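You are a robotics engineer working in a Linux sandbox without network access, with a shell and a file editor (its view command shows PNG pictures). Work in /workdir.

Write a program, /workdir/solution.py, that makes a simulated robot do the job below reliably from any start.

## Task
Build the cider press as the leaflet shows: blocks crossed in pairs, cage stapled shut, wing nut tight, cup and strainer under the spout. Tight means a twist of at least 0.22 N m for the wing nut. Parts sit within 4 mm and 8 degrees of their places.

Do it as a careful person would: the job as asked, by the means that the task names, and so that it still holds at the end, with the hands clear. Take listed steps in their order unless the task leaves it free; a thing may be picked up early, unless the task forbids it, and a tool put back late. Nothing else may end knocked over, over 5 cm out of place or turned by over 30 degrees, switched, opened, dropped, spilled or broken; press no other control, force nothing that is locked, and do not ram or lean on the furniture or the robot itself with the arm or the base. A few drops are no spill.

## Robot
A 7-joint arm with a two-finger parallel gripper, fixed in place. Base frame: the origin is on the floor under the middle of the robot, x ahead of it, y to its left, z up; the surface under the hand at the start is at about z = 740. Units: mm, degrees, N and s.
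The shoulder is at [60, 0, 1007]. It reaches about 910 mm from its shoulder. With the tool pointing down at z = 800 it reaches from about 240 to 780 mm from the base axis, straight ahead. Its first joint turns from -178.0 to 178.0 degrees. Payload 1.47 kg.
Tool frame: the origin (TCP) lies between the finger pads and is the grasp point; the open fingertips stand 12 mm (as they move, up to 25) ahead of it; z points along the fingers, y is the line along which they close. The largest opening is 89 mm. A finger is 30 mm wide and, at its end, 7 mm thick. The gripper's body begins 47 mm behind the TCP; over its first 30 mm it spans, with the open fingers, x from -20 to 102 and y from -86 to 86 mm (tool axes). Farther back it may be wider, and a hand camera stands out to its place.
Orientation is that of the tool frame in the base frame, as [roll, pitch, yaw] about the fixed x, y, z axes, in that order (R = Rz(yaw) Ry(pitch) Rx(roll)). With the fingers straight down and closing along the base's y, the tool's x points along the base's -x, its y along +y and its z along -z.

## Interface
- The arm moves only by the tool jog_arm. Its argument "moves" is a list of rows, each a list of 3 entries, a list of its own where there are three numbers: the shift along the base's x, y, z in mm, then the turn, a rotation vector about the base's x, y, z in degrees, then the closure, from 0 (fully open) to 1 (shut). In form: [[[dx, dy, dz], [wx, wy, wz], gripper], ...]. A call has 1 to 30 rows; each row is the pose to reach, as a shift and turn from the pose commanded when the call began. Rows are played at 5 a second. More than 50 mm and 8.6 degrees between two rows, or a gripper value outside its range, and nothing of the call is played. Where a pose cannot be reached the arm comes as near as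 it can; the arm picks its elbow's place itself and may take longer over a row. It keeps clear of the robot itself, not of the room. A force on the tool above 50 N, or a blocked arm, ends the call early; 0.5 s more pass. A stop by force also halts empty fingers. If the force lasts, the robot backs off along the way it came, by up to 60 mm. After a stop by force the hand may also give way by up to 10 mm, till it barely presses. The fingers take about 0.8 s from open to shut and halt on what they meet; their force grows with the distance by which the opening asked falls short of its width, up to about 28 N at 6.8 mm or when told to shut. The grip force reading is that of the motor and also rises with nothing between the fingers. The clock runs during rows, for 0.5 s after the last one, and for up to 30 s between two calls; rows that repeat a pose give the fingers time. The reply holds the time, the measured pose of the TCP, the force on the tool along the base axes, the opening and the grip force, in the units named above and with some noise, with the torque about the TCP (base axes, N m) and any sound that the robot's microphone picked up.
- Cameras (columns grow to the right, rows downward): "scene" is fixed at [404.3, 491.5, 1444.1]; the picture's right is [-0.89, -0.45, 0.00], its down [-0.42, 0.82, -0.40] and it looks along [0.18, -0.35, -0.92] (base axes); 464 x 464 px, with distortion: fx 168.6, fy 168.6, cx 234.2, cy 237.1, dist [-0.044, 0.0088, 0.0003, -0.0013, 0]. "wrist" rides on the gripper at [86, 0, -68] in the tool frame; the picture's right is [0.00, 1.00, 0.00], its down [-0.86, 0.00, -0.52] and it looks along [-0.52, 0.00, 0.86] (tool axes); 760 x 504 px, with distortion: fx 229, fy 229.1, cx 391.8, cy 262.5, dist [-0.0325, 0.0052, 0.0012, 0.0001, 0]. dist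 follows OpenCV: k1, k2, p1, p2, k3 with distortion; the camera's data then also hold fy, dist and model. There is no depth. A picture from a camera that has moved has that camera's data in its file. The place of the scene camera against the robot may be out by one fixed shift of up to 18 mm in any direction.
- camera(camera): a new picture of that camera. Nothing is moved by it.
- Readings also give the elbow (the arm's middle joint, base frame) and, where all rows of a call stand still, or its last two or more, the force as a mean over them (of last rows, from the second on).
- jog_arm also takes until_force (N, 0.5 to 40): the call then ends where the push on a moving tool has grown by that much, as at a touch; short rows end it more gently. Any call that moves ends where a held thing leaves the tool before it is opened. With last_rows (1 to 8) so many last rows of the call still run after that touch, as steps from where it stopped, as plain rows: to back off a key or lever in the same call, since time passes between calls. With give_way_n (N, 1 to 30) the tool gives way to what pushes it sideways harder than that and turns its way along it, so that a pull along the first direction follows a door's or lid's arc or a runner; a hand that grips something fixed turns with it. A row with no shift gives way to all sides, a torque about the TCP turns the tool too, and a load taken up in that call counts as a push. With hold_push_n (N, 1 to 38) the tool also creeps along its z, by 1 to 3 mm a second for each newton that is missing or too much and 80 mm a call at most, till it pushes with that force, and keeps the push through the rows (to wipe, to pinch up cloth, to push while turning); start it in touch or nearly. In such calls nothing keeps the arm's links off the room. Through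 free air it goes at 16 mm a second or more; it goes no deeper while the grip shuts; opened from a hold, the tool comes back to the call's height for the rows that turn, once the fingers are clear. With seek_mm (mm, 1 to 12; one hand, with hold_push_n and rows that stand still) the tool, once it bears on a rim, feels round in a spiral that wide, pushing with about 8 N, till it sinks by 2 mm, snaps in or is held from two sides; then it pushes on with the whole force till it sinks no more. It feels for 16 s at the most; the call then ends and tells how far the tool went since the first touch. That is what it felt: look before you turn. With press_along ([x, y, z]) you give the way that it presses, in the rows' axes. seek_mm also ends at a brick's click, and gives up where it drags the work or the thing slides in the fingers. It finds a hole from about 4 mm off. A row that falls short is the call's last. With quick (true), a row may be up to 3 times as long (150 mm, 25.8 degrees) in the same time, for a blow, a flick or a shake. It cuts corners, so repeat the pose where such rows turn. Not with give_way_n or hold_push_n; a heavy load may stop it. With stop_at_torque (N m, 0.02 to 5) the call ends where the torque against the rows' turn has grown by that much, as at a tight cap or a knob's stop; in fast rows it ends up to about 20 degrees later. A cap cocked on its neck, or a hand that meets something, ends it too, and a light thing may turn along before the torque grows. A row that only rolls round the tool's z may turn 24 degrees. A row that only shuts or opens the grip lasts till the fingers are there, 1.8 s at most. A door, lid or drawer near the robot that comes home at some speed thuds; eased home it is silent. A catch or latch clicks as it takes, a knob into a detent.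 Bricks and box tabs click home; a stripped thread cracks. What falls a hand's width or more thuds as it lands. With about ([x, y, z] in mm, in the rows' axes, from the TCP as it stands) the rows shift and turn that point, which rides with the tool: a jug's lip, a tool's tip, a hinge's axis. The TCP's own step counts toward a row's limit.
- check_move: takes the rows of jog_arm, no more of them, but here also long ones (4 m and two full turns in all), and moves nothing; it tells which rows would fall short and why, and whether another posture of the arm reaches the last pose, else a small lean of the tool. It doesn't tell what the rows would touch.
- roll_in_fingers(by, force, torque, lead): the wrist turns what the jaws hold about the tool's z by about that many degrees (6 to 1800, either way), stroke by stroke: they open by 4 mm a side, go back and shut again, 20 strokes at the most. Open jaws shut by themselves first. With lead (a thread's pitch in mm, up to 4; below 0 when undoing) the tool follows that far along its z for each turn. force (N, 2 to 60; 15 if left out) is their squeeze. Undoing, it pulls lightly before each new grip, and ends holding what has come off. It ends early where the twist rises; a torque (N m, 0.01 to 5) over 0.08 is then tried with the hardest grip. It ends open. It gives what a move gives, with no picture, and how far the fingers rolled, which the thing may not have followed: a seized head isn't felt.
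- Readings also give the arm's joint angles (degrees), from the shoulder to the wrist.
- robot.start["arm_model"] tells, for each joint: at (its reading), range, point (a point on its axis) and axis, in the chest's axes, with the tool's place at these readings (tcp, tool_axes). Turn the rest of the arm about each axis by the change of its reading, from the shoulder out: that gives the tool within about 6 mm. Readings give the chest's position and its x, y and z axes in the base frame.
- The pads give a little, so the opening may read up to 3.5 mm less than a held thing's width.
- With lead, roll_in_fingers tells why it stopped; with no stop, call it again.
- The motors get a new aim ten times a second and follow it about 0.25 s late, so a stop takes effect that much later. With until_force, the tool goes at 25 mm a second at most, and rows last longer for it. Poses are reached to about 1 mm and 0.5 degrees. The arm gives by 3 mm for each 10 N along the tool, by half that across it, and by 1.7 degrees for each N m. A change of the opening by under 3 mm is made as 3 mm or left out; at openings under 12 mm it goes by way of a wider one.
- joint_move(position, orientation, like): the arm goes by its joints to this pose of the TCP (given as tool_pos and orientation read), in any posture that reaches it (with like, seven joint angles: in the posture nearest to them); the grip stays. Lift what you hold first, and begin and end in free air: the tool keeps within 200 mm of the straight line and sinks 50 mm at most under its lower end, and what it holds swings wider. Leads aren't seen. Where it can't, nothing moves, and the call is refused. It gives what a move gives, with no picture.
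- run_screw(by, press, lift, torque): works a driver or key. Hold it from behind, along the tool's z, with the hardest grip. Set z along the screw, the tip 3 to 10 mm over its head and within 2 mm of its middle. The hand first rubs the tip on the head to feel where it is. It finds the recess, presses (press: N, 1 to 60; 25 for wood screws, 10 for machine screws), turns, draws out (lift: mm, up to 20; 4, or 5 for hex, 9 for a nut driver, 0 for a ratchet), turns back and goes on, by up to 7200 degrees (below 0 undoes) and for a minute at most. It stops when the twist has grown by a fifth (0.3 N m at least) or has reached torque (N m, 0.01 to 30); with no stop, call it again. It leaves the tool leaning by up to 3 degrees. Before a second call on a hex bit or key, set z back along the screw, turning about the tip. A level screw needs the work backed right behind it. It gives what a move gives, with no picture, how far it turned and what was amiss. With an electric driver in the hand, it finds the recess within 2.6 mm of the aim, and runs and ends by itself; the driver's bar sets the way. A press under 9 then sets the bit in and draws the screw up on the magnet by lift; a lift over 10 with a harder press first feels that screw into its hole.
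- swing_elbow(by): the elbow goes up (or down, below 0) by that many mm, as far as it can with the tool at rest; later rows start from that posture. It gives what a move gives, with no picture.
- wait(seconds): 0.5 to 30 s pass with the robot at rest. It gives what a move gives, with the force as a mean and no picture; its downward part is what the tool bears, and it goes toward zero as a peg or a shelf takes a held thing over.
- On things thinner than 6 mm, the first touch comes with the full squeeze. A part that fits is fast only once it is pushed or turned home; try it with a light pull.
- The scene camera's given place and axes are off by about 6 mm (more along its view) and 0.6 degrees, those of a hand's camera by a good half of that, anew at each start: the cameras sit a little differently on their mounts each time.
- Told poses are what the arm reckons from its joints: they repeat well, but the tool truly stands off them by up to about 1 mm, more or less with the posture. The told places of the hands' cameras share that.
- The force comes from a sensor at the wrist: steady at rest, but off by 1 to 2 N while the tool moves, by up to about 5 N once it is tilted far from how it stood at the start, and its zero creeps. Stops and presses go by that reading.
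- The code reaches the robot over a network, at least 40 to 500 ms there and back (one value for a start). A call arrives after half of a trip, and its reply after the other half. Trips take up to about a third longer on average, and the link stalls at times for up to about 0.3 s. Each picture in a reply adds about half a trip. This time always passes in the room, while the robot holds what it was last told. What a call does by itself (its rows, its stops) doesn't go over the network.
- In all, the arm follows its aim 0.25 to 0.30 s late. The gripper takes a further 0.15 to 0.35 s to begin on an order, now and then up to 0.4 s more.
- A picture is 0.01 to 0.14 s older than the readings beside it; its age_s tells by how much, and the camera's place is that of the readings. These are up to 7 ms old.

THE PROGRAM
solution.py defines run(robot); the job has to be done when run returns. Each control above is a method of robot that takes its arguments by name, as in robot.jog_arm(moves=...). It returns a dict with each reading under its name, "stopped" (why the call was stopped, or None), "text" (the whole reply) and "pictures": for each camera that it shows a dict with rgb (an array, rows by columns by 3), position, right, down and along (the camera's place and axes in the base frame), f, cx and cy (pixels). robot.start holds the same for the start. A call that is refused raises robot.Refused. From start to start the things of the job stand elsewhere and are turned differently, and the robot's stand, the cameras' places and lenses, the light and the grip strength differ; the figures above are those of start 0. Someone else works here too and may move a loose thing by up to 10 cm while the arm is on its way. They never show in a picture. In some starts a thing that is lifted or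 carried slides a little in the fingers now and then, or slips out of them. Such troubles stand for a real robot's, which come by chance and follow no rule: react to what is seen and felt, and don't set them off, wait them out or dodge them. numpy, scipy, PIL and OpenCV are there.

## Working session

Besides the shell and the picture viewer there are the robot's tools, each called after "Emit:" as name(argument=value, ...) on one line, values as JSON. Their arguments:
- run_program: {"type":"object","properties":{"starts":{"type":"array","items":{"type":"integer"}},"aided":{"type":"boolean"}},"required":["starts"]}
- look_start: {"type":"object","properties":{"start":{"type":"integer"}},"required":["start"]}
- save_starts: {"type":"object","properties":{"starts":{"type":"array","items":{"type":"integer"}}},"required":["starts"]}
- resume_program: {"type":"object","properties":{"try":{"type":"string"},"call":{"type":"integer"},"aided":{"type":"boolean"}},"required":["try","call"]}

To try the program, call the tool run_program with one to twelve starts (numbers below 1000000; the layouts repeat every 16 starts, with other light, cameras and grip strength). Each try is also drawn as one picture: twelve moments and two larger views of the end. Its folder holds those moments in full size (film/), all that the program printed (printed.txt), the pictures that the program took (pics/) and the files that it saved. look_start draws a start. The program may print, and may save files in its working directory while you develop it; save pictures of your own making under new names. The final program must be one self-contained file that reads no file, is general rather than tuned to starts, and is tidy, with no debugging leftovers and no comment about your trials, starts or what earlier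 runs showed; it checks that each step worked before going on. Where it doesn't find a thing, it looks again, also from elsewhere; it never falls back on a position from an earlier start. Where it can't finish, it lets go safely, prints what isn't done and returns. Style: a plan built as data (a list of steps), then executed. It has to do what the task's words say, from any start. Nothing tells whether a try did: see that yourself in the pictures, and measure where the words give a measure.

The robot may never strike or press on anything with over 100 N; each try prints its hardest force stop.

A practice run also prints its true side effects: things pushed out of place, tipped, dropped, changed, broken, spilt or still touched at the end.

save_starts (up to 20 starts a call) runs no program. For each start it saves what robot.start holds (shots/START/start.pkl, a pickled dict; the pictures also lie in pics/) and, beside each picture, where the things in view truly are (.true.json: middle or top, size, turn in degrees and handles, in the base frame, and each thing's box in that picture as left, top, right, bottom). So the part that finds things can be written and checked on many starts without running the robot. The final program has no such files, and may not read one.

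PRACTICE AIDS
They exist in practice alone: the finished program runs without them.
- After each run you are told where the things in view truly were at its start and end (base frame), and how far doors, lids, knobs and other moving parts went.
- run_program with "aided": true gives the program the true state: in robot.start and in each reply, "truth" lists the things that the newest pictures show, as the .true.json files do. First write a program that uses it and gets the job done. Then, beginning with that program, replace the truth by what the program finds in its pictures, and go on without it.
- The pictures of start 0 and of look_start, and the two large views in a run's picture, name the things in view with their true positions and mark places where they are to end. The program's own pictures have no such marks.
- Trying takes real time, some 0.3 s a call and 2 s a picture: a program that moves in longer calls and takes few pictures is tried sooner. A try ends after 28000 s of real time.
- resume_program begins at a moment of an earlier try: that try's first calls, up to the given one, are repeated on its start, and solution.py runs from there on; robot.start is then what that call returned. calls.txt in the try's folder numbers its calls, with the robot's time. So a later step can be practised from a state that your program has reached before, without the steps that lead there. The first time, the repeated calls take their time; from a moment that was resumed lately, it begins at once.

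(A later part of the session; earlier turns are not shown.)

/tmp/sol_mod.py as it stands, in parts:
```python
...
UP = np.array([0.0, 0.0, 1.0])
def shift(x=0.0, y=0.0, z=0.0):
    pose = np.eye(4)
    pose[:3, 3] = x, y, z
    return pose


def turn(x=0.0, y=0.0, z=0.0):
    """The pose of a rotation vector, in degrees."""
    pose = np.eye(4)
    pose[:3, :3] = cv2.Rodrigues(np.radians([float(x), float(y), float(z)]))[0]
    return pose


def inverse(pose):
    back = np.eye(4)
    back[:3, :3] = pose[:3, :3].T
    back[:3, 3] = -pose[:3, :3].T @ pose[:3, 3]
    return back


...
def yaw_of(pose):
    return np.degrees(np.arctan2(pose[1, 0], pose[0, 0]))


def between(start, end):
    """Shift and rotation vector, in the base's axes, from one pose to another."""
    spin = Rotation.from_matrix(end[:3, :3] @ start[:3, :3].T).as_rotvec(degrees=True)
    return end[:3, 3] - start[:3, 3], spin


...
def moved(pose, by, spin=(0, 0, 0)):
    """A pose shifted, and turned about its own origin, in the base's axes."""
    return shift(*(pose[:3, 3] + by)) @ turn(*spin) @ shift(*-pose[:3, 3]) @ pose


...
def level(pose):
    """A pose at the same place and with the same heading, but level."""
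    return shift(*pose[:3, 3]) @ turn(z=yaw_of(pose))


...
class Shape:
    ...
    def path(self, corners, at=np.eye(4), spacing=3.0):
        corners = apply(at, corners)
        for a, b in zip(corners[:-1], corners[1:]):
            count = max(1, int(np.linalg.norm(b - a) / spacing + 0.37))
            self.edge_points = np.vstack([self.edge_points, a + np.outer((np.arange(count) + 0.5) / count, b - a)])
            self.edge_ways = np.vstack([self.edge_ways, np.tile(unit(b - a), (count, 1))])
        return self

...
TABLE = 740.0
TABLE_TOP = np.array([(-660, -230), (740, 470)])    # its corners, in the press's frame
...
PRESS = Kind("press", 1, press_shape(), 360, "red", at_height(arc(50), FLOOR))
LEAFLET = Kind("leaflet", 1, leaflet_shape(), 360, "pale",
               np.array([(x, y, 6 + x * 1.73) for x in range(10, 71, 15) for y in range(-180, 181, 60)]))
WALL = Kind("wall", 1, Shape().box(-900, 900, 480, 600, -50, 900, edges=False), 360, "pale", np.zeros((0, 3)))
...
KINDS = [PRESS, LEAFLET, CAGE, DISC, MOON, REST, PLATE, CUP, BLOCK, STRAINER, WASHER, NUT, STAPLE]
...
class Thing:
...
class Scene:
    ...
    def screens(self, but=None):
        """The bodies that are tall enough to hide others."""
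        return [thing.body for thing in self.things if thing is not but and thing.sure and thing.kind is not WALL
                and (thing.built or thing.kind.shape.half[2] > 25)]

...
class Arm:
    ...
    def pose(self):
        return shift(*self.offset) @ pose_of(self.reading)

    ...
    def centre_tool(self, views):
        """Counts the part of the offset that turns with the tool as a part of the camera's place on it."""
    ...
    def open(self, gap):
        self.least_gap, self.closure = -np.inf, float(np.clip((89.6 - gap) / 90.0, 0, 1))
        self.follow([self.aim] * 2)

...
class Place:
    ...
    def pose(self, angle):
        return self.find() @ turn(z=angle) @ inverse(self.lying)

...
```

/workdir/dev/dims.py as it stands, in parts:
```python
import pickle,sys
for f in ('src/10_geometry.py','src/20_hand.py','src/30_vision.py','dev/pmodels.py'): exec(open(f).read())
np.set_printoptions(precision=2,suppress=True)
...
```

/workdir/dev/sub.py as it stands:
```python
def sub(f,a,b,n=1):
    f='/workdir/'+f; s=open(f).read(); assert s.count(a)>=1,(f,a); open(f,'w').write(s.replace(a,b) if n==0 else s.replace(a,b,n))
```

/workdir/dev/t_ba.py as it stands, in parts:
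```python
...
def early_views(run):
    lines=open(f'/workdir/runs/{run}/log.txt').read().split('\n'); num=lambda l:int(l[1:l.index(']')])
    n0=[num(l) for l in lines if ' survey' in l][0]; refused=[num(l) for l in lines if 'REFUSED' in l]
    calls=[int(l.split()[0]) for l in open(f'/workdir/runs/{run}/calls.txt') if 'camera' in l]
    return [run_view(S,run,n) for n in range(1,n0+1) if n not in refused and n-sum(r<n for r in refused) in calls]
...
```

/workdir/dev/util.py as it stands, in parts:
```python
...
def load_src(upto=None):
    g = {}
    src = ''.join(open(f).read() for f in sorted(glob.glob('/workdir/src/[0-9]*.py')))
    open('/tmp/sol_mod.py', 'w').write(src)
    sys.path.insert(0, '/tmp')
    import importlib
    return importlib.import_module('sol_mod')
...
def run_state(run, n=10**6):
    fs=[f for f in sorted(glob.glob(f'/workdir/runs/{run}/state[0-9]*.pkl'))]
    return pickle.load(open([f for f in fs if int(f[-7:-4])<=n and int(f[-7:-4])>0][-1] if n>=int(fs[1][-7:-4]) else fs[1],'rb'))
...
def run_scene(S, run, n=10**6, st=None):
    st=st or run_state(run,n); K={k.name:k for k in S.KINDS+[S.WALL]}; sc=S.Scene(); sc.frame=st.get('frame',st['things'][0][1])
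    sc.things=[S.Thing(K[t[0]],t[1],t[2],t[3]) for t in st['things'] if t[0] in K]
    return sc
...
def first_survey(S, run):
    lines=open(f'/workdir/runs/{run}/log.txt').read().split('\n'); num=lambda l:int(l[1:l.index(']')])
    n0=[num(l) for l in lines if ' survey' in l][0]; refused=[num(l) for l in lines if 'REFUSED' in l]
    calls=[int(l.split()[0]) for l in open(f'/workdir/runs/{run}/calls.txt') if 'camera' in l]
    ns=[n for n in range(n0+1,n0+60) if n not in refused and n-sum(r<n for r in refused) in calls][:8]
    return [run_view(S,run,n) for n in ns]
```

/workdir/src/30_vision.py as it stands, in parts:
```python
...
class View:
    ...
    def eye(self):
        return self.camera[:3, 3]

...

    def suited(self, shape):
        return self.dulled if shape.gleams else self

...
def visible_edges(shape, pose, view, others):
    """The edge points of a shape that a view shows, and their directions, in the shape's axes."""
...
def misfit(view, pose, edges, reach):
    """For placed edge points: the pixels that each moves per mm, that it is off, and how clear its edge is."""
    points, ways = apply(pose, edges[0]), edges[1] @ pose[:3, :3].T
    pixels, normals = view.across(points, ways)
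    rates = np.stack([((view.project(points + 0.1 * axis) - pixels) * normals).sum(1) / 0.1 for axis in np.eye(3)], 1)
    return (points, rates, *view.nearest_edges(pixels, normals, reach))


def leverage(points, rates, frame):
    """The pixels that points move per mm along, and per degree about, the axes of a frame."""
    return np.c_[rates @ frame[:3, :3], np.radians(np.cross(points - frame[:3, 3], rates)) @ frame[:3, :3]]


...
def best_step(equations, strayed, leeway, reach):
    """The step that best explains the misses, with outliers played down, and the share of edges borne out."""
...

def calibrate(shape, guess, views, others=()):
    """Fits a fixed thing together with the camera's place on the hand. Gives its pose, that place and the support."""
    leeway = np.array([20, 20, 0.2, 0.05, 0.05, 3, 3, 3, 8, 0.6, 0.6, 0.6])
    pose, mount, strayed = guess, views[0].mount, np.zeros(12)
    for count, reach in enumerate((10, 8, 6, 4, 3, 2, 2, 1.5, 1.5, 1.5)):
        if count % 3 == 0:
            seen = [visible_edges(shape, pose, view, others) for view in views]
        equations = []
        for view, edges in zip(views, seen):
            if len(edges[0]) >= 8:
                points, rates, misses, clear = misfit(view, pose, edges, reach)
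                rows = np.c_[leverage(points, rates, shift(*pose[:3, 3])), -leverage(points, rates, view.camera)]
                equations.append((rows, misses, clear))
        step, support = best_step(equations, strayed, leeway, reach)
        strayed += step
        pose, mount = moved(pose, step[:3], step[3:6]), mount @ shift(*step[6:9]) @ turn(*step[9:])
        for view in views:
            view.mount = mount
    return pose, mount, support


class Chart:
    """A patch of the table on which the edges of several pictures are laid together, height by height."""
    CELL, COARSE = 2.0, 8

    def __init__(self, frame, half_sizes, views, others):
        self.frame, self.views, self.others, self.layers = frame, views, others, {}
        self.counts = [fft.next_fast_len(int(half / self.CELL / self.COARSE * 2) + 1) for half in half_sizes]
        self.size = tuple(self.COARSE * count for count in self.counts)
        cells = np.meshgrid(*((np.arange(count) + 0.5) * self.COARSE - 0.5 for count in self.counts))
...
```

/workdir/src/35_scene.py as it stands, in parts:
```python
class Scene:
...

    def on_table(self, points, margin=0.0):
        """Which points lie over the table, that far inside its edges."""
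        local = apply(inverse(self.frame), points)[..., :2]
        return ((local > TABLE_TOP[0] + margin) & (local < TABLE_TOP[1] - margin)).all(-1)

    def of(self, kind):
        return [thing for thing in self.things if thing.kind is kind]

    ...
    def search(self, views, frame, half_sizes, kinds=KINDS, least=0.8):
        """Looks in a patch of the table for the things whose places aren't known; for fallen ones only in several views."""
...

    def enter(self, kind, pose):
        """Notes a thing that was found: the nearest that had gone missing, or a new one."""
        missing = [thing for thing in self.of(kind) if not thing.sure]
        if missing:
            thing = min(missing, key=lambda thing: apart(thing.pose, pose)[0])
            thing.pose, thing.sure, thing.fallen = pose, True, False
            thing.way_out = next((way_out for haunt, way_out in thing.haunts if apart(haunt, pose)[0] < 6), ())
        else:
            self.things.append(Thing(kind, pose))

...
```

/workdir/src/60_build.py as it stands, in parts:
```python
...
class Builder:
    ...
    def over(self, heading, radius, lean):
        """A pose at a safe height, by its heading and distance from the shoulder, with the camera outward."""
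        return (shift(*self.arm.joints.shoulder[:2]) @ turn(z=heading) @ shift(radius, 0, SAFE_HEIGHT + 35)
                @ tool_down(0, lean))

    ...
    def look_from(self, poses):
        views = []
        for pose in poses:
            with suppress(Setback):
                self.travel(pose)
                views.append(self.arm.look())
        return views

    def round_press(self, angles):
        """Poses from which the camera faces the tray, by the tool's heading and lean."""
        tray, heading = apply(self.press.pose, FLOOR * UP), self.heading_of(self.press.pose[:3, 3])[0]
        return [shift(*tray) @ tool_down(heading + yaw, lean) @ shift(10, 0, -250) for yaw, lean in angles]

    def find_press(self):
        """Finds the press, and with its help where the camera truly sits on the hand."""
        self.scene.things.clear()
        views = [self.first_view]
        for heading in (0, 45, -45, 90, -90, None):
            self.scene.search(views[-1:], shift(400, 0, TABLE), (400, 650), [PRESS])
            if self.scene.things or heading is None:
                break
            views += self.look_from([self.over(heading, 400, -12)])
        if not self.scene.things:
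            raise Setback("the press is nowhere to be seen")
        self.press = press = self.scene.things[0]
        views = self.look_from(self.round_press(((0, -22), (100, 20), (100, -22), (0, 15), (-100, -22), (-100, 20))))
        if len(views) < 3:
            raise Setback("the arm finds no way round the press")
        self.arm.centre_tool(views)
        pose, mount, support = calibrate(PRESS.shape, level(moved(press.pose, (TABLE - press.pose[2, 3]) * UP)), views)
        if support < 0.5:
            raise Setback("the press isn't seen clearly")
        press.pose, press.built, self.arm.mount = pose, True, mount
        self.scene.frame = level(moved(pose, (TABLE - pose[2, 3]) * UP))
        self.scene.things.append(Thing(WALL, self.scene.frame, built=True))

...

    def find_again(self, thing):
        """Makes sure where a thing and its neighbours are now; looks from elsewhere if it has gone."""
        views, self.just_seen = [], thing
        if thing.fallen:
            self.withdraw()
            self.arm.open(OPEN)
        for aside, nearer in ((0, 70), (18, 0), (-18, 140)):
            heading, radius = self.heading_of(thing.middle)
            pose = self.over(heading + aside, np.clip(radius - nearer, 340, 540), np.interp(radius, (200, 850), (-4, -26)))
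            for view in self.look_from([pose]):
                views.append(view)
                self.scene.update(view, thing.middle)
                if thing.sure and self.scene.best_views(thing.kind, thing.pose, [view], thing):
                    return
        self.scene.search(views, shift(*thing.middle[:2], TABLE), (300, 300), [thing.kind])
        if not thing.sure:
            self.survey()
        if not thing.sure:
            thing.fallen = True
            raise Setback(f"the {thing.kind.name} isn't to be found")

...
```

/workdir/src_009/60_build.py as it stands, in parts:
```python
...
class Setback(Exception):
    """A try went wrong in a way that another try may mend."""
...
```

```bash
cd /workdir && cat dev/log.py dev/t_ba.py dev/t_survey2.py dev/build.sh; cat dev/util.py
```

```text
# ---- development logging (not part of the final program)
import time, pickle, traceback
np.set_printoptions(precision=1, suppress=True, linewidth=200)
_log = open('log.txt', 'w'); _n = [0]; _T0 = time.time(); _B = [None]
def L(*a): print('[%d]' % _n[0], *a, file=_log, flush=True)
class _Robot:
    def __init__(s, r): s.r, s.start, s.Refused = r, r.start, r.Refused
    def __getattr__(s, name):
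        def call(**k):
            try: out = getattr(s.r, name)(**k)
            except s.r.Refused as e:
                _n[0] += 1; L('REFUSED', name, e); raise
            _n[0] += 1
            if name != 'camera':
                extra = {a: b for a, b in k.items() if a not in ('moves', 'position', 'orientation', 'like')}
                snd = [l for l in out['text'].split('\n') if 'sound' in l or 'heard' in l]
                if out['stopped'] or extra or snd or name not in ('jog_arm', 'joint_move') or VERBOSE:
                    L('  ', name, extra or '', np.array(out['tool_pos']), 'F', np.array(out['wrist_force']), 'gap', out['finger_gap'], out['stopped'] or '', *snd)
            return out
        return call
VERBOSE = False
_names = {id(k.shape): k.name for k in KINDS}
def _draw(view, shape, pose, others, tag):
    p, _ = visible_edges(shape, pose, view, others)
    u = view.project(apply(pose, p)); im = cv2.resize(view.rgb[..., ::-1], None, fx=2, fy=2, interpolation=cv2.INTER_CUBIC)
    for a in (u + 0.5) * 2 - 0.5: cv2.circle(im, (int(round(a[0])), int(round(a[1]))), 1, (0, 255, 0), -1)
    cv2.imwrite('f%03d_%s.jpg' % (_n[0], tag.replace(' ', '_')), im)
_locate = locate
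def locate(shape, guess, view, leeway, others, period, *a):
    pose, sup = _locate(shape, guess, view, leeway, others, period, *a)
    d, r = between(guess, pose); nm = _names.get(id(shape))
    L('   locate', nm, d, r, 'sup %.2f' % sup)
    _draw(view, shape, pose, others, str(nm))
    if sup < 0.6 or np.linalg.norm(d) > 4: _keep(view, 'loc', name=nm, guess=guess, pose=pose)
    return pose, sup
_locate_held = locate_held
def locate_held(shape, guess, point, view, others):
    pose, slid = _locate_held(shape, guess, point, view, others)
    nm = _names.get(id(shape)); R = view.tool[:3, :3].T
    L('   held', nm, R @ (apply(pose, point) - apply(guess, point)), R @ between(guess, pose)[1], 'SLID' if slid else '')
    _draw(view, shape, pose, others, 'held_' + str(nm))
    if slid: _keep(view, 'held', name=nm, guess=guess, pose=pose, point=point)
    return pose, slid
def _pack(view): return dict(rgb=view.rgb, tool=view.tool, mount=view.mount, gap=view.gap, focus=view.focus, centre=view.centre, warp=view.warp)
def _keep(view, tag, **k):
    pickle.dump(dict(view=_pack(view), state=_state(_B[0]), **k), open('k%03d_%s.pkl' % (_n[0], tag), 'wb'))
def _wrap(cls, name, before=None, after=None):
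    f = getattr(cls, name)
    def g(self, *a, **k):
        if before: before(self, *a, **k)
        try: out = f(self, *a, **k)
        except Setback as e:
            if not getattr(e, 'told', 0): L('SETBACK in', name, ':', e); e.told = 1
            raise
        if after: after(self, out, *a, **k)
        return out
    setattr(cls, name, g)
def _lean(p): return round(-np.degrees(np.arcsin(p[2, 0])))
def _state(b):
    return dict(things=[(t.kind.name, t.pose, t.sure, t.built) for t in b.scene.things], mount=b.arm.mount, told=b.arm.told_mount, frame=b.scene.frame, offset=b.arm.offset)
def _before_do(b, step):
    _B[0] = b
    L('STEP', step.name, 't=%.0f real=%.0f' % (b.arm.reading['t'], time.time() - _T0)); pickle.dump(_state(b), open('state%03d.pkl' % _n[0], 'wb'))
def _after_put(b, out, tr, exact=False):
    d, r = between(tr.place.pose(tr.put.angle), b.just_seen.pose); L('  placed off', d, r)
_update = Scene.update
def _upd(sc, view, centre):
    old = [(t, t.pose, t.sure) for t in sc.things]; n = len(sc.things)
    _update(sc, view, centre)
    ch = [(t.kind.name, p[:2, 3], t.pose[:2, 3], s, t.sure) for t, p, s in old if s != t.sure or apart(p, t.pose)[0] > 4] + [('new', t.kind.name, t.pose[:2, 3]) for t in sc.things[n:]]
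    if ch: L('   update', *ch); _keep(view, 'upd', centre=centre)
Scene.update = _upd
_wrap(Builder, 'do', _before_do)
_wrap(Builder, 'take', lambda b, th, tr: L(' take', th.kind.name, th.pose[:3, 3], round(yaw_of(th.pose)), 'lean', _lean(tr.take.way[-1]), '->', _lean(tr.put.way[-1]), 'skew', tr.grip.skew, 'w', tr.grip.width, 'cost %.1f' % tr.cost, '' if tr.place.supports else 'RELAY'),
      lambda b, o, th, tr: L('  gap', b.arm.gap, 'of', tr.grip.width))
_wrap(Builder, 'put', None, _after_put)
_wrap(Builder, 'lower', None, lambda b, way, tr: L('  lowered, short by', *between(b.arm.pose, way[-1]), 'offset', b.arm.offset))
for _m in ('install', 'tighten', 'let_go', 'grasp', 'travel', 'put_aside', 'carry'): _wrap(Builder, _m)
def _after_find(b, o, th):
    if th.falls: L('  found', th.kind.name, th.middle, 'stance', th.kind.stances.index(th.stance), 'up', th.pose[2, :3] * 10, 'way_out' if th.way_out else '')
_wrap(Builder, 'find_again', None, _after_find)
_wrap(Builder, 'make_room', lambda b, th: L(' make room for', th.kind.name))
_wrap(Builder, 'lose', lambda b, th: L(' LOSE', th.kind.name, b.arm.pose[:3, 3], 't=%.0f' % b.arm.reading['t']))
_wrap(Builder, 'skim', None, lambda b, o, r: L('  skim', o, 'q', b.arm.angles))
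_wrap(Planner, 'route', None, lambda p, r, st, *a: L('  route', len(r), [int(x[2, 3] - TABLE) for x in r[::3]]) if r else L('  NO ROUTE'))
_search = Scene.search
def _srch(sc, views, frame, half, kinds=KINDS, least=0.8):
    if len(views) > 1 and any(t.fallen for t in sc.things):
        pickle.dump(dict(views=[_pack(v) for v in views], state=_state(_B[0]), frame=frame, half=half, haunts=[(t.kind.name, t.haunts) for t in sc.things if t.fallen]), open('k%03d_fall.pkl' % _n[0], 'wb'))
    _search(sc, views, frame, half, kinds, least)
Scene.search = _srch
_wrap(Builder, 'survey', lambda b, *a: L(' survey', *a))
_wrap(Builder, 'wring', None, lambda b, o, idle: L('  wring', o, 'idle %.2f twist %.2f' % (idle, b.arm.twist)))
_wrap(Builder, 'prepare', None, lambda b, o, st: L('press', b.press.pose[:3, 3], '%.2f' % yaw_of(b.press.pose), 'mount', *between(np.eye(4), inverse(b.arm.told_mount) @ b.arm.mount), 'offset', b.arm.offset, 'missing', [k.name for k in KINDS if len(b.scene.of(k)) < k.count]))
_run = run
def run(robot):
    try: _run(_Robot(robot))
    except Exception: L(traceback.format_exc()); print('crashed')
    if _B[0]: pickle.dump(_state(_B[0]), open('state_end.pkl', 'wb'))
    L('END real=%.0f' % (time.time() - _T0))
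import sys; sys.path.insert(0,'/workdir/dev')
from util import *
S=load_src(); np.set_printoptions(precision=2,suppress=True,linewidth=190)
def early_views(run):
    lines=open(f'/workdir/runs/{run}/log.txt').read().split('\n'); num=lambda l:int(l[1:l.index(']')])
    n0=[num(l) for l in lines if ' survey' in l][0]; refused=[num(l) for l in lines if 'REFUSED' in l]
    calls=[int(l.split()[0]) for l in open(f'/workdir/runs/{run}/calls.txt') if 'camera' in l]
    return [run_view(S,run,n) for n in range(1,n0+1) if n not in refused and n-sum(r<n for r in refused) in calls]
def ba(views,sc,lens):
    things=[t for t in sc.things if t.kind not in (S.WALL,S.LEAFLET)]; N=10+4*len(things)
    leeway=np.array([5,5,8,1,1,1]+([0.02,8,8,0.01] if lens else [1e-6]*4)+[10,10,0.3,5]*len(things)); strayed=np.zeros(N)
    for count,reach in enumerate((8,6,5,4,4,3,3,2,2,2,1.5,1.5,1.5)):
        if count%3==0: seen={(i,j):S.visible_edges(t.kind.shape,t.pose,v,sc.screens(t)) for i,v in enumerate(views) for j,t in enumerate(things) if np.linalg.norm(v.eye-t.middle)<650}
        H=np.diag(1/leeway**2); g=-strayed/leeway**2; good=[]
        for (i,j),e in seen.items():
            if len(e[0])<8: continue
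            v,t=views[i],things[j]; pts,rates,m,c=S.misfit(v.suited(t.kind.shape),t.pose,e,reach)
            px,nr=v.across(pts,e[1]@t.pose[:3,:3].T); d=px-v.centre; r2=((d/v.focus)**2).sum(1)
            rows=np.c_[-S.leverage(pts,rates,v.camera),(d*nr).sum(1),nr,(d*nr).sum(1)*r2,S.leverage(pts,rates,S.shift(*t.middle))[:,[0,1,2,5]]]
            idx=np.r_[0:10,10+4*j:14+4*j]; w=0.5*c/(1+(m/(0.3*reach))**2)
            H[np.ix_(idx,idx)]+=rows.T*w@rows; g[idx]+=rows.T*w@m; good.append(S.borne_out(m,c))
        st=np.linalg.solve(H,g); strayed+=st
        for v in views:
            v.mount=v.mount@S.shift(*st[:3])@S.turn(*st[3:6]); v.focus=v.focus*(1+st[6]); v.centre=v.centre+st[7:9]; v.warp=v.warp+[st[9],0,0,0,0]; vars(v).pop('dulled',None)
        for j,t in enumerate(things): q=st[10+4*j:14+4*j]; t.pose=S.moved(S.spun(t.pose,q[3],t.middle),q[:3])
    return strayed,np.concatenate(good).mean()
if __name__=='__main__':
  for run in sys.argv[1:]:
    for lens in (0,1):
        views=early_views(run)+first_survey(S,run); sc=run_scene(S,run,0)
        st,sup=ba(views,sc,lens); print(run,len(views),'sup %.2f'%sup,'mount',st[:6],'f%% %.2f'%(100*st[6]),'c',st[7:9],'k1 %.4f'%st[9],'press',st[10:14],flush=True)
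import sys; sys.path.insert(0,'/workdir/dev')
from util import *
S=load_src(); np.set_printoptions(precision=0,suppress=True,linewidth=160)
for run in sys.argv[1:]:
    views=first_survey(S,run); old=run_scene(S,run,0); sc=run_scene(S,run,0); t0=time.time()
    sc.things=[t for t in sc.things if t.kind in (S.PRESS,S.WALL)]
    sc.search(views,sc.frame@S.shift(*S.TABLE_TOP.mean(0)),np.ptp(S.TABLE_TOP,axis=0)/2+40)
    print(run,'%.0fs'%(time.time()-t0),'missing',[k.name for k in S.KINDS if len(sc.of(k))<k.count],'differs',[(t.kind.name,t.middle) for t in sc.things if min([np.linalg.norm(t.middle-o.middle) for o in old.of(t.kind)],default=99)>5],flush=True)
#!/bin/bash
# usage: dev/build.sh [extra files appended]
cd /workdir; cat src/[0-9]*.py "$@" > solution.py; python3 -m py_compile solution.py && wc -l solution.py
import sys, pickle, json, glob, time, os
import numpy as np, cv2
def load_src(upto=None):
    g = {}
    src = ''.join(open(f).read() for f in sorted(glob.glob('/workdir/src/[0-9]*.py')))
    open('/tmp/sol_mod.py', 'w').write(src)
    sys.path.insert(0, '/tmp')
    import importlib
    return importlib.import_module('sol_mod')
def sheet(ims, cols, out='/workdir/view/a.png'):
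    h = max(i.shape[0] for i in ims); w = max(i.shape[1] for i in ims)
    ims = [cv2.copyMakeBorder(np.ascontiguousarray(i), 0, h-i.shape[0], 0, w-i.shape[1], 0) for i in ims]
    while len(ims) % cols: ims.append(np.zeros_like(ims[0]))
    cv2.imwrite(out, np.vstack([np.hstack(ims[i:i+cols]) for i in range(0, len(ims), cols)]))
class FakeRobot:
    def __init__(s, start): s.start = start
def truth(s):
    out = {}
    for f in glob.glob('/workdir/shots/%d/pics/000_*.true.json' % s):
        for t in json.load(open(f))['things']: out[(t['name'], tuple(t['centre']))] = t
    return list(out.values())
def draw(S, view, things, scale=1, col=(0,255,0), others=()):
    im=cv2.resize(view.rgb[...,::-1],None,fx=scale,fy=scale,interpolation=cv2.INTER_CUBIC)
    for shape,pose in things:
        p,_=S.visible_edges(shape,pose,view,others)
        for u in (view.project(S.apply(pose,p))+0.5)*scale-0.5: cv2.circle(im,tuple(int(round(a)) for a in u),0 if scale<3 else 1,col,-1)
    return im
def survey_views(S, s):
    d=pickle.load(open(f'/workdir/runs/008_start{s}/survey.pkl','rb'))
    arm=S.Arm(FakeRobot(d['start'])); views=[arm.view_of(p) for p in d['pics']]
    f=f'/tmp/cal_{s}.pkl'
    if not os.path.exists(f):
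        K=S.KINDS['press']
        ch=S.Chart(S.shift(450,0,740),(300,450),views[:1],[])
        pose=next(ch.matches(K.shape,360,np.eye(4)))[0]
        pose,m,sup=S.calibrate(K.shape,pose,views[6:]); pickle.dump((pose,m),open(f,'wb'))
    pose,m=pickle.load(open(f,'rb'))
    for v in views: v.mount=m
    arm.mount=m
    return arm,views,pose
def run_state(run, n=10**6):
    fs=[f for f in sorted(glob.glob(f'/workdir/runs/{run}/state[0-9]*.pkl'))]
    return pickle.load(open([f for f in fs if int(f[-7:-4])<=n and int(f[-7:-4])>0][-1] if n>=int(fs[1][-7:-4]) else fs[1],'rb'))
def run_view(S, run, n, gap=88.8):
    """the wrist picture of call n of a run"""
    calls=[int(l.split()[0]) for l in open(f'/workdir/runs/{run}/calls.txt') if 'camera' in l]
    refused=[int(l[1:l.index(']')]) for l in open(f'/workdir/runs/{run}/log.txt') if 'REFUSED' in l]
    total=sum(1 for _ in open(f'/workdir/runs/{run}/calls.txt'))
    pics=sorted(glob.glob(f'/workdir/runs/{run}/pics/*_wrist.png'),key=lambda f:int(os.path.basename(f).split('_')[0]))[1:]
    f=pics[calls.index(n-sum(r<n for r in refused))]
    p=json.load(open(f[:-3]+'json')); p['rgb']=cv2.imread(f)[...,::-1]
    st=run_state(run,n)
    return S.View(p,S.told_camera(p)@S.inverse(st['told']),st['mount'],gap)
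def run_scene(S, run, n=10**6, st=None):
    st=st or run_state(run,n); K={k.name:k for k in S.KINDS+[S.WALL]}; sc=S.Scene(); sc.frame=st.get('frame',st['things'][0][1])
    sc.things=[S.Thing(K[t[0]],t[1],t[2],t[3]) for t in st['things'] if t[0] in K]
    return sc
def unpack(S, v):
    w=S.View.__new__(S.View); w.rgb=np.ascontiguousarray(v['rgb']); w.smooth=cv2.GaussianBlur(w.rgb.astype(np.float32),(0,0),0.6)
    for k in ('tool','mount','gap','focus','centre','warp'): setattr(w,k,v[k])
    return w
def drops(kind=None, run='017'):
    for f in sorted(glob.glob(f'/workdir/runs/{run}_start*/drop*.pkl')):
        d=pickle.load(open(f,'rb')); d['id']=f.split('_start')[1].replace('/drop','.')[:-4]
        if kind is None or d['kind'] in kind: yield d
def first_survey(S, run):
    lines=open(f'/workdir/runs/{run}/log.txt').read().split('\n'); num=lambda l:int(l[1:l.index(']')])
    n0=[num(l) for l in lines if ' survey' in l][0]; refused=[num(l) for l in lines if 'REFUSED' in l]
    calls=[int(l.split()[0]) for l in open(f'/workdir/runs/{run}/calls.txt') if 'camera' in l]
    ns=[n for n in range(n0+1,n0+60) if n not in refused and n-sum(r<n for r in refused) in calls][:8]
    return [run_view(S,run,n) for n in ns]
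```

```bash
cd /workdir && cat dev/sub.py && python3 - <<'E'
import sys; sys.path.insert(0,'dev')
from sub import sub
s=open('src/30_vision.py').read()
a=s.index('def calibrate('); b=s.index('class Chart:')
s=s[:a]+'''def calibrate(things, views, screens):
    """Fits level things in place, together with the camera's place on the hand. Gives the share of edges borne out."""
    leeway = np.array([4, 4, 8, 1, 1, 1] + [20, 20, 0.2, 5] * len(things))
    strayed = np.zeros(len(leeway))
    for count, reach in enumerate((10, 8, 6, 5, 4, 4, 3, 3, 2, 2, 2, 1.5, 1.5, 1.5)):
        if count % 3 == 0:
            seen = [(number, thing, view, visible_edges(*thing.body, view, screens(thing)))
                    for number, thing in enumerate(things) for view in views
                    if np.linalg.norm(view.eye - thing.middle) < 650]
        equations = []
        for number, thing, view, edges in seen:
            if len(edges[0]) >= 8:
                points, rates, misses, clear = misfit(view.suited(thing.kind.shape), thing.pose, edges, reach)
                rows = np.zeros((len(points), len(things), 4))
                rows[:, number] = leverage(points, rates, shift(*thing.pose[:3, 3]))[:, [0, 1, 2, 5]]
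                equations.append((np.c_[-leverage(points, rates, view.camera), rows.reshape(len(points), -1)], misses, clear))
        step, support = best_step(equations, strayed, leeway, reach)
        strayed += step
        for view in views:
            view.mount = view.mount @ shift(*step[:3]) @ turn(*step[3:6])
            vars(view).pop("dulled", None)
        for thing, (*by, angle) in zip(things, step[6:].reshape(-1, 4)):
            thing.pose = moved(thing.pose, by, angle * UP)
    return support


'''+s[b:]
open('src/30_vision.py','w').write(s)
E
cat > dev/t_cal.py <<'E'
import sys; sys.path.insert(0,'/workdir/dev')
from util import *
from t_ba import early_views
S=load_src(); np.set_printoptions(precision=2,suppress=True,linewidth=190)
for run in sys.argv[1:]:
    ev=early_views(run)[-6:]; sv=first_survey(S,run); sc=run_scene(S,run,0); st=run_state(run,0)
    press=sc.things[0]; old=press.pose.copy(); oldm=st['mount']
    def show(tag,sup,t0): print(run,tag,'sup %.2f'%sup,'mount',*S.between(np.eye(4),S.inverse(st['told'])@ev[0].mount),'press',*S.between(old,press.pose),'%.0fs'%(time.time()-t0),flush=True)
    show('old  ',0,time.time())
    for v in ev: v.mount=st['told']
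    t0=time.time(); show('press',S.calibrate([press],ev,sc.screens),t0)
    t0=time.time(); show('again',S.calibrate([press],ev,sc.screens),t0)
    for v in sv: v.mount=ev[0].mount
    things=[t for t in sc.things if t.kind not in (S.WALL,S.LEAFLET)]
    t0=time.time(); show('all  ',S.calibrate(things,ev+sv,sc.screens),t0)
    t0=time.time(); show('again',S.calibrate(things,ev+sv,sc.screens),t0)
E
python3 dev/t_cal.py 016_start22 016_start13 016_start17
```

```text
def sub(f,a,b,n=1):
    f='/workdir/'+f; s=open(f).read(); assert s.count(a)>=1,(f,a); open(f,'w').write(s.replace(a,b) if n==0 else s.replace(a,b,n))
016_start22 old   sup 0.00 mount [-2.18  1.67  7.66] [ 0.03  0.38 -0.26] press [0. 0. 0.] [0. 0. 0.] 0s
016_start22 press sup 0.76 mount [-2.53  1.45  7.86] [ 0.03  0.47 -0.34] press [-0.    0.02 -0.41] [0.   0.   0.11] 1s
016_start22 again sup 0.76 mount [-2.7   1.34  7.98] [ 0.03  0.51 -0.38] press [-0.02  0.03 -0.67] [-0.    0.    0.17] 1s
016_start22 all   sup 0.80 mount [0.52 2.37 7.45] [ 0.13 -0.16  0.18] press [-0.19 -0.08 -0.28] [-0.    0.   -0.59] 9s
016_start22 again sup 0.80 mount [0.51 2.39 7.46] [ 0.14 -0.16  0.18] press [-0.17 -0.08 -0.22] [-0.    0.   -0.59] 9s
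016_start13 old   sup 0.00 mount [-0.87  0.97 -4.12] [ 0.02 -0.68  0.24] press [0. 0. 0.] [0. 0. 0.] 0s
016_start13 press sup 0.78 mount [-0.71  0.96 -4.1 ] [ 0.02 -0.72  0.28] press [-0.01 -0.   -0.04] [ 0.   -0.   -0.05] 1s
016_start13 again sup 0.78 mount [-0.61  0.97 -4.09] [ 0.03 -0.74  0.3 ] press [-0.02 -0.   -0.06] [-0.   -0.   -0.08] 1s
016_start13 all   sup 0.83 mount [-2.85  0.76 -3.58] [ 0.03 -0.22 -0.21] press [ 0.18 -0.09 -0.12] [ 0.   -0.    0.64] 9s
016_start13 again sup 0.83 mount [-2.81  0.71 -3.59] [ 0.02 -0.23 -0.21] press [ 0.17 -0.09 -0.13] [ 0.   -0.    0.64] 9s
016_start17 old   sup 0.00 mount [ 2.64 -4.77 -0.2 ] [ 0.15 -0.01  0.37] press [0. 0. 0.] [0. 0. 0.] 0s
016_start17 press sup 0.81 mount [ 2.68 -4.83 -0.15] [ 0.15 -0.02  0.39] press [ 0.    0.01 -0.08] [ 0.   -0.   -0.02] 1s
016_start17 again sup 0.81 mount [ 2.72 -4.89 -0.13] [ 0.14 -0.03  0.4 ] press [ 0.    0.01 -0.11] [ 0.   -0.   -0.03] 1s
016_start17 all   sup 0.87 mount [ 2.54 -4.87 -0.15] [0.13 0.   0.38] press [ 0.09  0.09 -0.06] [-0.   -0.   -0.01] 10s
016_start17 again sup 0.87 mount [ 2.55 -4.89 -0.15] [0.13 0.   0.38] press [ 0.09  0.09 -0.06] [-0.   -0.   -0.01] 10s
```

```bash
cd /workdir && python3 - <<'E'
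import sys; sys.path.insert(0,'dev')
from sub import sub
sub('src/30_vision.py','''            view.mount = view.mount @ shift(*step[:3]) @ turn(*step[3:6])
            vars(view).pop("dulled", None)
''','''            view.remount(view.mount @ shift(*step[:3]) @ turn(*step[3:6]))
''')
sub('src/30_vision.py','''    def suited(self, shape):''','''    def remount(self, mount):
        self.mount = mount
        vars(self).pop("dulled", None)

    def suited(self, shape):''')
sub('src/30_vision.py','''    """Fits level things in place, together with the camera's place on the hand. Gives the share of edges borne out."""''',
'''    """Refits things on the table together with the camera's place on the hand. Gives the share of edges borne out."""''')
s=open('src/60_build.py').read()
a=s.index('    def find_press(self):'); b=s.index('    def find_again(self, thing):')
s=s[:a]+'''    def calibrate(self, views):
        """Finds, with the help of the things that these views show, where the camera truly sits on the hand."""
        things = [thing for thing in self.scene.things if thing.kind not in (WALL, LEAFLET)]
        for thing in things:
            thing.pose = level(thing.pose)
        if calibrate(things, views, self.scene.screens) < 0.5:
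            raise Setback("the pictures don't agree")
        self.arm.mount = views[0].mount
        self.scene.lay_out(self.press.pose)

    def find_press(self):
        """Finds the press, and gives views of it from all round."""
        self.scene.things.clear()
        views = [self.first_view]
        for heading in (0, 45, -45, 90, -90, None):
            self.scene.search(views[-1:], shift(400, 0, TABLE), (400, 650), [PRESS])
            if self.scene.things or heading is None:
                break
            views += self.look_from([self.over(heading, 400, -12)])
        if not self.scene.things:
            raise Setback("the press is nowhere to be seen")
        self.press = self.scene.things[0]
        self.press.pose[2, 3], self.press.built = TABLE, True
        views = self.look_from(self.round_press(((0, -22), (100, 20), (100, -22), (0, 15), (-100, -22), (-100, 20))))
        if len(views) < 3:
            raise Setback("the arm finds no way round the press")
        self.arm.centre_tool(views)
        self.calibrate(views)
        return views

    def survey(self):
        """Looks over the whole table for the things whose places aren't known, each time from elsewhere."""
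        aside, least = next(self.sweeps)
        ahead = yaw_of(self.press.pose) + 90 + aside
        views = self.look_from([self.over(ahead + side, 500, -28) for side in (-60, -30, 0, 30, 60)]
                               + [self.over(ahead + side, 340, -8) for side in (55, 0, -55)])
        self.scene.search_table(views, least)
        return views

    def prepare(self, step):
        near, wide = self.find_press(), self.survey()
        self.calibrate(near + wide)
        self.scene.search_table(wide)
        for _ in range(2):
            if any(len(self.scene.of(kind)) < kind.count for kind in KINDS):
                self.survey()
        for leaflet in self.scene.of(LEAFLET):
            leaflet.built = True
        return True

'''+s[b:]
open('src/60_build.py','w').write(s)
sub('src/35_scene.py','''    def on_table(self''','''    def lay_out(self, press):
        """Places the table, and the wall behind it, by the pose of the press."""
        self.frame = level(moved(press, (TABLE - press[2, 3]) * UP))
        self.things = [thing for thing in self.things if thing.kind is not WALL] + [Thing(WALL, self.frame, built=True)]

    def on_table(self''')
sub('src/35_scene.py','''    def enter(self''','''    def search_table(self, views, least=0.8):
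        self.search(views, self.frame @ shift(*TABLE_TOP.mean(0)), np.ptp(TABLE_TOP, axis=0) / 2 + 40, least=least)

    def enter(self''')
E
cat > dev/t_cal.py <<'E'
import sys; sys.path.insert(0,'/workdir/dev')
from util import *
from t_ba import early_views
S=load_src(); np.set_printoptions(precision=2,suppress=True,linewidth=190)
for run in sys.argv[1:]:
    ev=early_views(run)[-6:]; sv=first_survey(S,run); old=run_scene(S,run,0); sc=run_scene(S,run,0); st=run_state(run,0)
    sc.things=[t for t in sc.things if t.kind in (S.PRESS,S.WALL)]; press=sc.things[0]; t0=time.time()
    def show(): print(run,'%.0fs'%(time.time()-t0),'missing',[k.name for k in S.KINDS if len(sc.of(k))<k.count],'differs',[(t.kind.name,t.middle) for t in sc.things if min([np.linalg.norm(t.middle-o.middle) for o in old.of(t.kind)],default=99)>5],flush=True)
    sc.search_table(sv); show()
    things=[t for t in sc.things if t.kind not in (S.WALL,S.LEAFLET)]
    print(S.calibrate(things,ev+sv,sc.screens)); sc.lay_out(press.pose)
    sc.search_table(sv); show()
E
python3 dev/t_cal.py 016_start22 016_start13
```

```text
016_start22 17s missing ['leaflet', 'wing nut', 'staple'] differs [('staple rest', array([ 582.8 , -517.19,  757.35]))]
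0.80015707
016_start22 29s missing [] differs [('staple rest', array([ 581.1 , -517.13,  757.34])), ('wall', array([1000.07, -106.93, 1165.  ])), ('leaflet', array([ 764.99, -512.01,  872.78])), ('wing nut', array([ 469.7 , -626.43,  757.19]))]
016_start13 15s missing ['block'] differs []
0.82761735
016_start13 25s missing [] differs [('wall', array([ 947.69,   42.86, 1165.  ])), ('block', array([652.  , 605.53, 749.66]))]
```

```bash
cd /workdir && dev/build.sh dev/log.py && python3 -m pyflakes solution.py 2>/dev/null | head
```

```text
2220 solution.py
```

Emit:
run_program(starts=[26,28,30,38])

```text
start 26: the program ran to its end; ended at 1397 s after 626 calls; force stops 0; side effects: none; picture: runs/018_start26/film.png
truly, at the start (base frame, mm): drain disc middle [278.0, 384.0, 752.0], turned -94.0 degrees; half-moon board middle [358.0, 519.0, 753.0], turned -93.0 degrees; half-moon board middle [520.0, 482.0, 753.0], turned 92.0 degrees; press block middle [316.0, 646.0, 750.0], turned -41.0 degrees; press block middle [217.0, 685.0, 750.0], turned -102.0 degrees; press block middle [240.0, 537.0, 750.0], turned 81.0 degrees; press block middle [406.0, 637.0, 750.0], turned 81.0 degrees; press block middle [572.0, 618.0, 750.0], turned -92.0 degrees; press block middle [660.0, 524.0, 750.0], turned 120.0 degrees; cage half middle [485.0, 326.0, 787.0], turned 76.0 degrees; cage half middle [602.0, 114.0, 787.0], turned -45.0 degrees; cage staple middle [368.0, -340.0, 746.0], turned -53.0 degrees; cage staple middle [515.0, -390.0, 746.0], turned 47.0 degrees; red pressure plate middle [320.0, -210.0, 749.0], turned 152.0 degrees; thrust washer middle [302.0, -317.0, 750.0], turned -93.0 degrees; juice cup middle [254.0, 113.0, 767.0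], turned 179.0 degrees
truly, at the end (base frame, mm): half-moon board middle [411.0, 106.0, 867.0], turned -90.0 degrees; press block middle [410.0, 168.0, 910.0], turned -180.0 degrees; press block middle [410.0, 112.0, 910.0], turned 0.0 degrees; press block middle [438.0, 140.0, 930.0], turned -90.0 degrees; press block middle [383.0, 140.0, 930.0], turned 90.0 degrees; cage half middle [410.0, 182.0, 891.0], turned 90.0 degrees; cage half middle [410.0, 98.0, 891.0], turned -90.0 degrees; cage staple middle [501.0, 140.0, 926.0], turned 91.0 degrees; cage staple middle [319.0, 139.0, 926.0], turned 91.0 degrees; red pressure plate middle [410.0, 140.0, 949.0], turned -172.0 degrees; thrust washer middle [411.0, 139.0, 960.0], turned -63.0 degrees; juice cup middle [410.0, -4.0, 783.0], turned -89.0 degrees; juice strainer middle [410.0, 8.0, 810.0], turned 135.0 degrees; wing nut middle [410.0, 140.0, 980.0], turned 100.0 degrees; staple holder middle [529.0, -269.0, 756.0], turned -90.0 degrees
the wing nut is tight, 0.6 mm from the height that the leaflet gives it
the cider press is built

start 28: the program ran to its end; ended at 1155 s after 624 calls; force stops 0; side effects: none; picture: runs/018_start28/film.png
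truly, at the start (base frame, mm): drain disc middle [321.0, 447.0, 752.0], turned -47.0 degrees; half-moon board middle [183.0, 410.0, 753.0], turned 45.0 degrees; half-moon board middle [336.0, 766.0, 753.0], turned -14.0 degrees; press block middle [-4.0, 571.0, 750.0], turned 100.0 degrees; press block middle [192.0, 587.0, 750.0], turned -50.0 degrees; press block middle [258.0, 627.0, 750.0], turned -92.0 degrees; press block middle [44.0, 683.0, 750.0], turned 87.0 degrees; press block middle [507.0, 594.0, 750.0], turned -142.0 degrees; press block middle [140.0, 811.0, 750.0], turned 91.0 degrees; cage half middle [575.0, 469.0, 787.0], turned -58.0 degrees; cage half middle [654.0, 216.0, 787.0], turned -24.0 degrees; cage staple middle [700.0, -38.0, 746.0], turned -97.0 degrees; cage staple middle [640.0, 364.0, 746.0], turned -122.0 degrees; red pressure plate middle [887.0, -166.0, 749.0], turned -65.0 degrees; thrust washer middle [661.0, -141.0, 750.0], turned -48.0 degrees; juice cup middle [728.0, 95.0, 767.0], turned 119.0 degrees
truly, at the end (base frame, mm): half-moon board middle [450.0, 343.0, 867.0], turned 135.0 degrees; half-moon board middle [498.0, 294.0, 867.0], turned -45.0 degrees; press block middle [455.0, 297.0, 890.0], turned 135.0 degrees; press block middle [454.0, 338.0, 910.0], turned -135.0 degrees; press block middle [494.0, 299.0, 910.0], turned 45.0 degrees; press block middle [455.0, 297.0, 930.0], turned 135.0 degrees; press block middle [494.0, 338.0, 930.0], turned -45.0 degrees; cage half middle [505.0, 289.0, 891.0], turned -45.0 degrees; cage half middle [445.0, 348.0, 891.0], turned 135.0 degrees; cage staple middle [540.0, 383.0, 926.0], turned 136.0 degrees; cage staple middle [410.0, 255.0, 926.0], turned 136.0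 degrees; red pressure plate middle [473.0, 318.0, 949.0], turned -5.0 degrees; thrust washer middle [474.0, 317.0, 960.0], turned -52.0 degrees; juice cup middle [575.0, 217.0, 783.0], turned -45.0 degrees; juice strainer middle [567.0, 225.0, 810.0], turned -151.0 degrees; wing nut middle [474.0, 318.0, 980.0], turned 112.0 degrees
the wing nut is tight, 0.0 mm from the height that the leaflet gives it
the cider press is built

start 30: the program ran to its end; ended at 1628 s after 766 calls; force stops 0; side effects: none; picture: runs/018_start30/film.png
truly, at the start (base frame, mm): drain disc middle [352.0, 159.0, 752.0], turned -81.0 degrees; half-moon board middle [286.0, 303.0, 753.0], turned -83.0 degrees; half-moon board middle [568.0, 359.0, 753.0], turned 88.0 degrees; press block middle [432.0, 305.0, 750.0], turned 72.0 degrees; press block middle [352.0, 493.0, 750.0], turned 99.0 degrees; press block middle [257.0, 419.0, 750.0], turned -150.0 degrees; press block middle [433.0, 469.0, 750.0], turned 100.0 degrees; press block middle [662.0, 112.0, 750.0], turned -9.0 degrees; press block middle [723.0, 355.0, 750.0], turned -160.0 degrees; cage half middle [600.0, -78.0, 787.0], turned 23.0 degrees; cage half middle [388.0, -312.0, 787.0], turned -79.0 degrees; cage staple middle [537.0, -542.0, 746.0], turned -2.0 degrees; cage staple middle [419.0, -638.0, 746.0], turned 161.0 degrees; red pressure plate middle [398.0, -498.0, 749.0], turned 82.0 degrees; thrust washer middle [277.0, -560.0, 750.0], turned -61.0 degrees; juice cup middle [235.0, -83.0, 767.0], turned -166.0 degrees
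truly, at the end (base frame, mm): half-moon board middle [411.0, -94.0, 867.0], turned -90.0 degrees; press block middle [411.0, -32.0, 910.0], turned 0.0 degrees; press block middle [410.0, -88.0, 910.0], turned 0.0 degrees; press block middle [383.0, -58.0, 930.0], turned 90.0 degrees; press block middle [438.0, -60.0, 930.0], turned 90.0 degrees; cage half middle [411.0, -102.0, 891.0], turned -90.0 degrees; cage half middle [411.0, -18.0, 891.0], turned 90.0 degrees; cage staple middle [503.0, -61.0, 926.0], turned 90.0 degrees; cage staple middle [320.0, -60.0, 926.0], turned 91.0 degrees; red pressure plate middle [410.0, -61.0, 949.0], turned 82.0 degrees; thrust washer middle [410.0, -61.0, 960.0], turned -68.0 degrees; juice cup middle [410.0, -204.0, 783.0], turned -89.0 degrees; juice strainer middle [410.0, -192.0, 810.0], turned -31.0 degrees; wing nut middle [410.0, -60.0, 980.0], turned -131.0 degrees; staple holder middle [530.0, -470.0, 756.0], turned -90.0 degrees
block 1: it slipped out of the fingers
block 1: the block isn't where it was seen
block 4: it slipped out of the fingers
block 4: the grip on the block failed
staple 1: the staple has slid too far in the fingers
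staple 1: it slipped out of the fingers
the wing nut is tight, -0.2 mm from the height that the leaflet gives it
the cider press is built

start 38: the program ran to its end; ended at 1655 s after 764 calls; force stops 0; side effects: none; picture: runs/018_start38/film.png
truly, at the start (base frame, mm): drain disc middle [356.0, 100.0, 752.0], turned -17.0 degrees; half-moon board middle [490.0, 450.0, 753.0], turned 85.0 degrees; half-moon board middle [335.0, 284.0, 753.0], turned -163.0 degrees; press block middle [290.0, 435.0, 750.0], turned 75.0 degrees; press block middle [369.0, 475.0, 750.0], turned -87.0 degrees; press block middle [524.0, 326.0, 750.0], turned 165.0 degrees; press block middle [568.0, 168.0, 750.0], turned 162.0 degrees; press block middle [629.0, 470.0, 750.0], turned -82.0 degrees; press block middle [699.0, 198.0, 750.0], turned -172.0 degrees; cage half middle [628.0, 15.0, 787.0], turned -109.0 degrees; cage half middle [510.0, -352.0, 787.0], turned -90.0 degrees; cage staple middle [338.0, -449.0, 746.0], turned 124.0 degrees; cage staple middle [316.0, -692.0, 746.0], turned -132.0 degrees; red pressure plate middle [447.0, -479.0, 749.0], turned -83.0 degrees; thrust washer middle [366.0, -616.0, 750.0], turned -53.0 degrees; juice cup middle [306.0, -273.0, 767.0], turned 0.0 degrees
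truly, at the end (base frame, mm): half-moon board middle [461.0, -145.0, 867.0], turned -90.0 degrees; press block middle [462.0, -82.0, 910.0], turned -180.0 degrees; press block middle [461.0, -138.0, 910.0], turned 180.0 degrees; press block middle [489.0, -110.0, 930.0], turned 90.0 degrees; press block middle [433.0, -110.0, 930.0], turned 90.0 degrees; cage half middle [460.0, -69.0, 891.0], turned 90.0 degrees; cage half middle [461.0, -152.0, 891.0], turned -90.0 degrees; cage staple middle [369.0, -110.0, 926.0], turned 91.0 degrees; cage staple middle [552.0, -110.0, 926.0], turned 92.0 degrees; red pressure plate middle [461.0, -111.0, 949.0], turned -83.0 degrees; thrust washer middle [461.0, -110.0, 960.0], turned -180.0 degrees; juice cup middle [461.0, -254.0, 783.0], turned -90.0 degrees; juice strainer middle [461.0, -243.0, 810.0], turned -10.0 degrees; wing nut middle [460.0, -110.0, 980.0], turned -121.0 degrees; staple holder middle [579.0, -520.0, 756.0], turned -90.0 degrees
drain disc: it slipped out of the fingers
block 4: it slipped out of the fingers
staple 1: it slipped out of the fingers
staple 1: it slipped out of the fingers
staple 1: it slipped out of the fingers
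staple 2: it slipped out of the fingers
washer: it slipped out of the fingers
the wing nut is tight, -0.5 mm from the height that the leaflet gives it
the cider press is built
```

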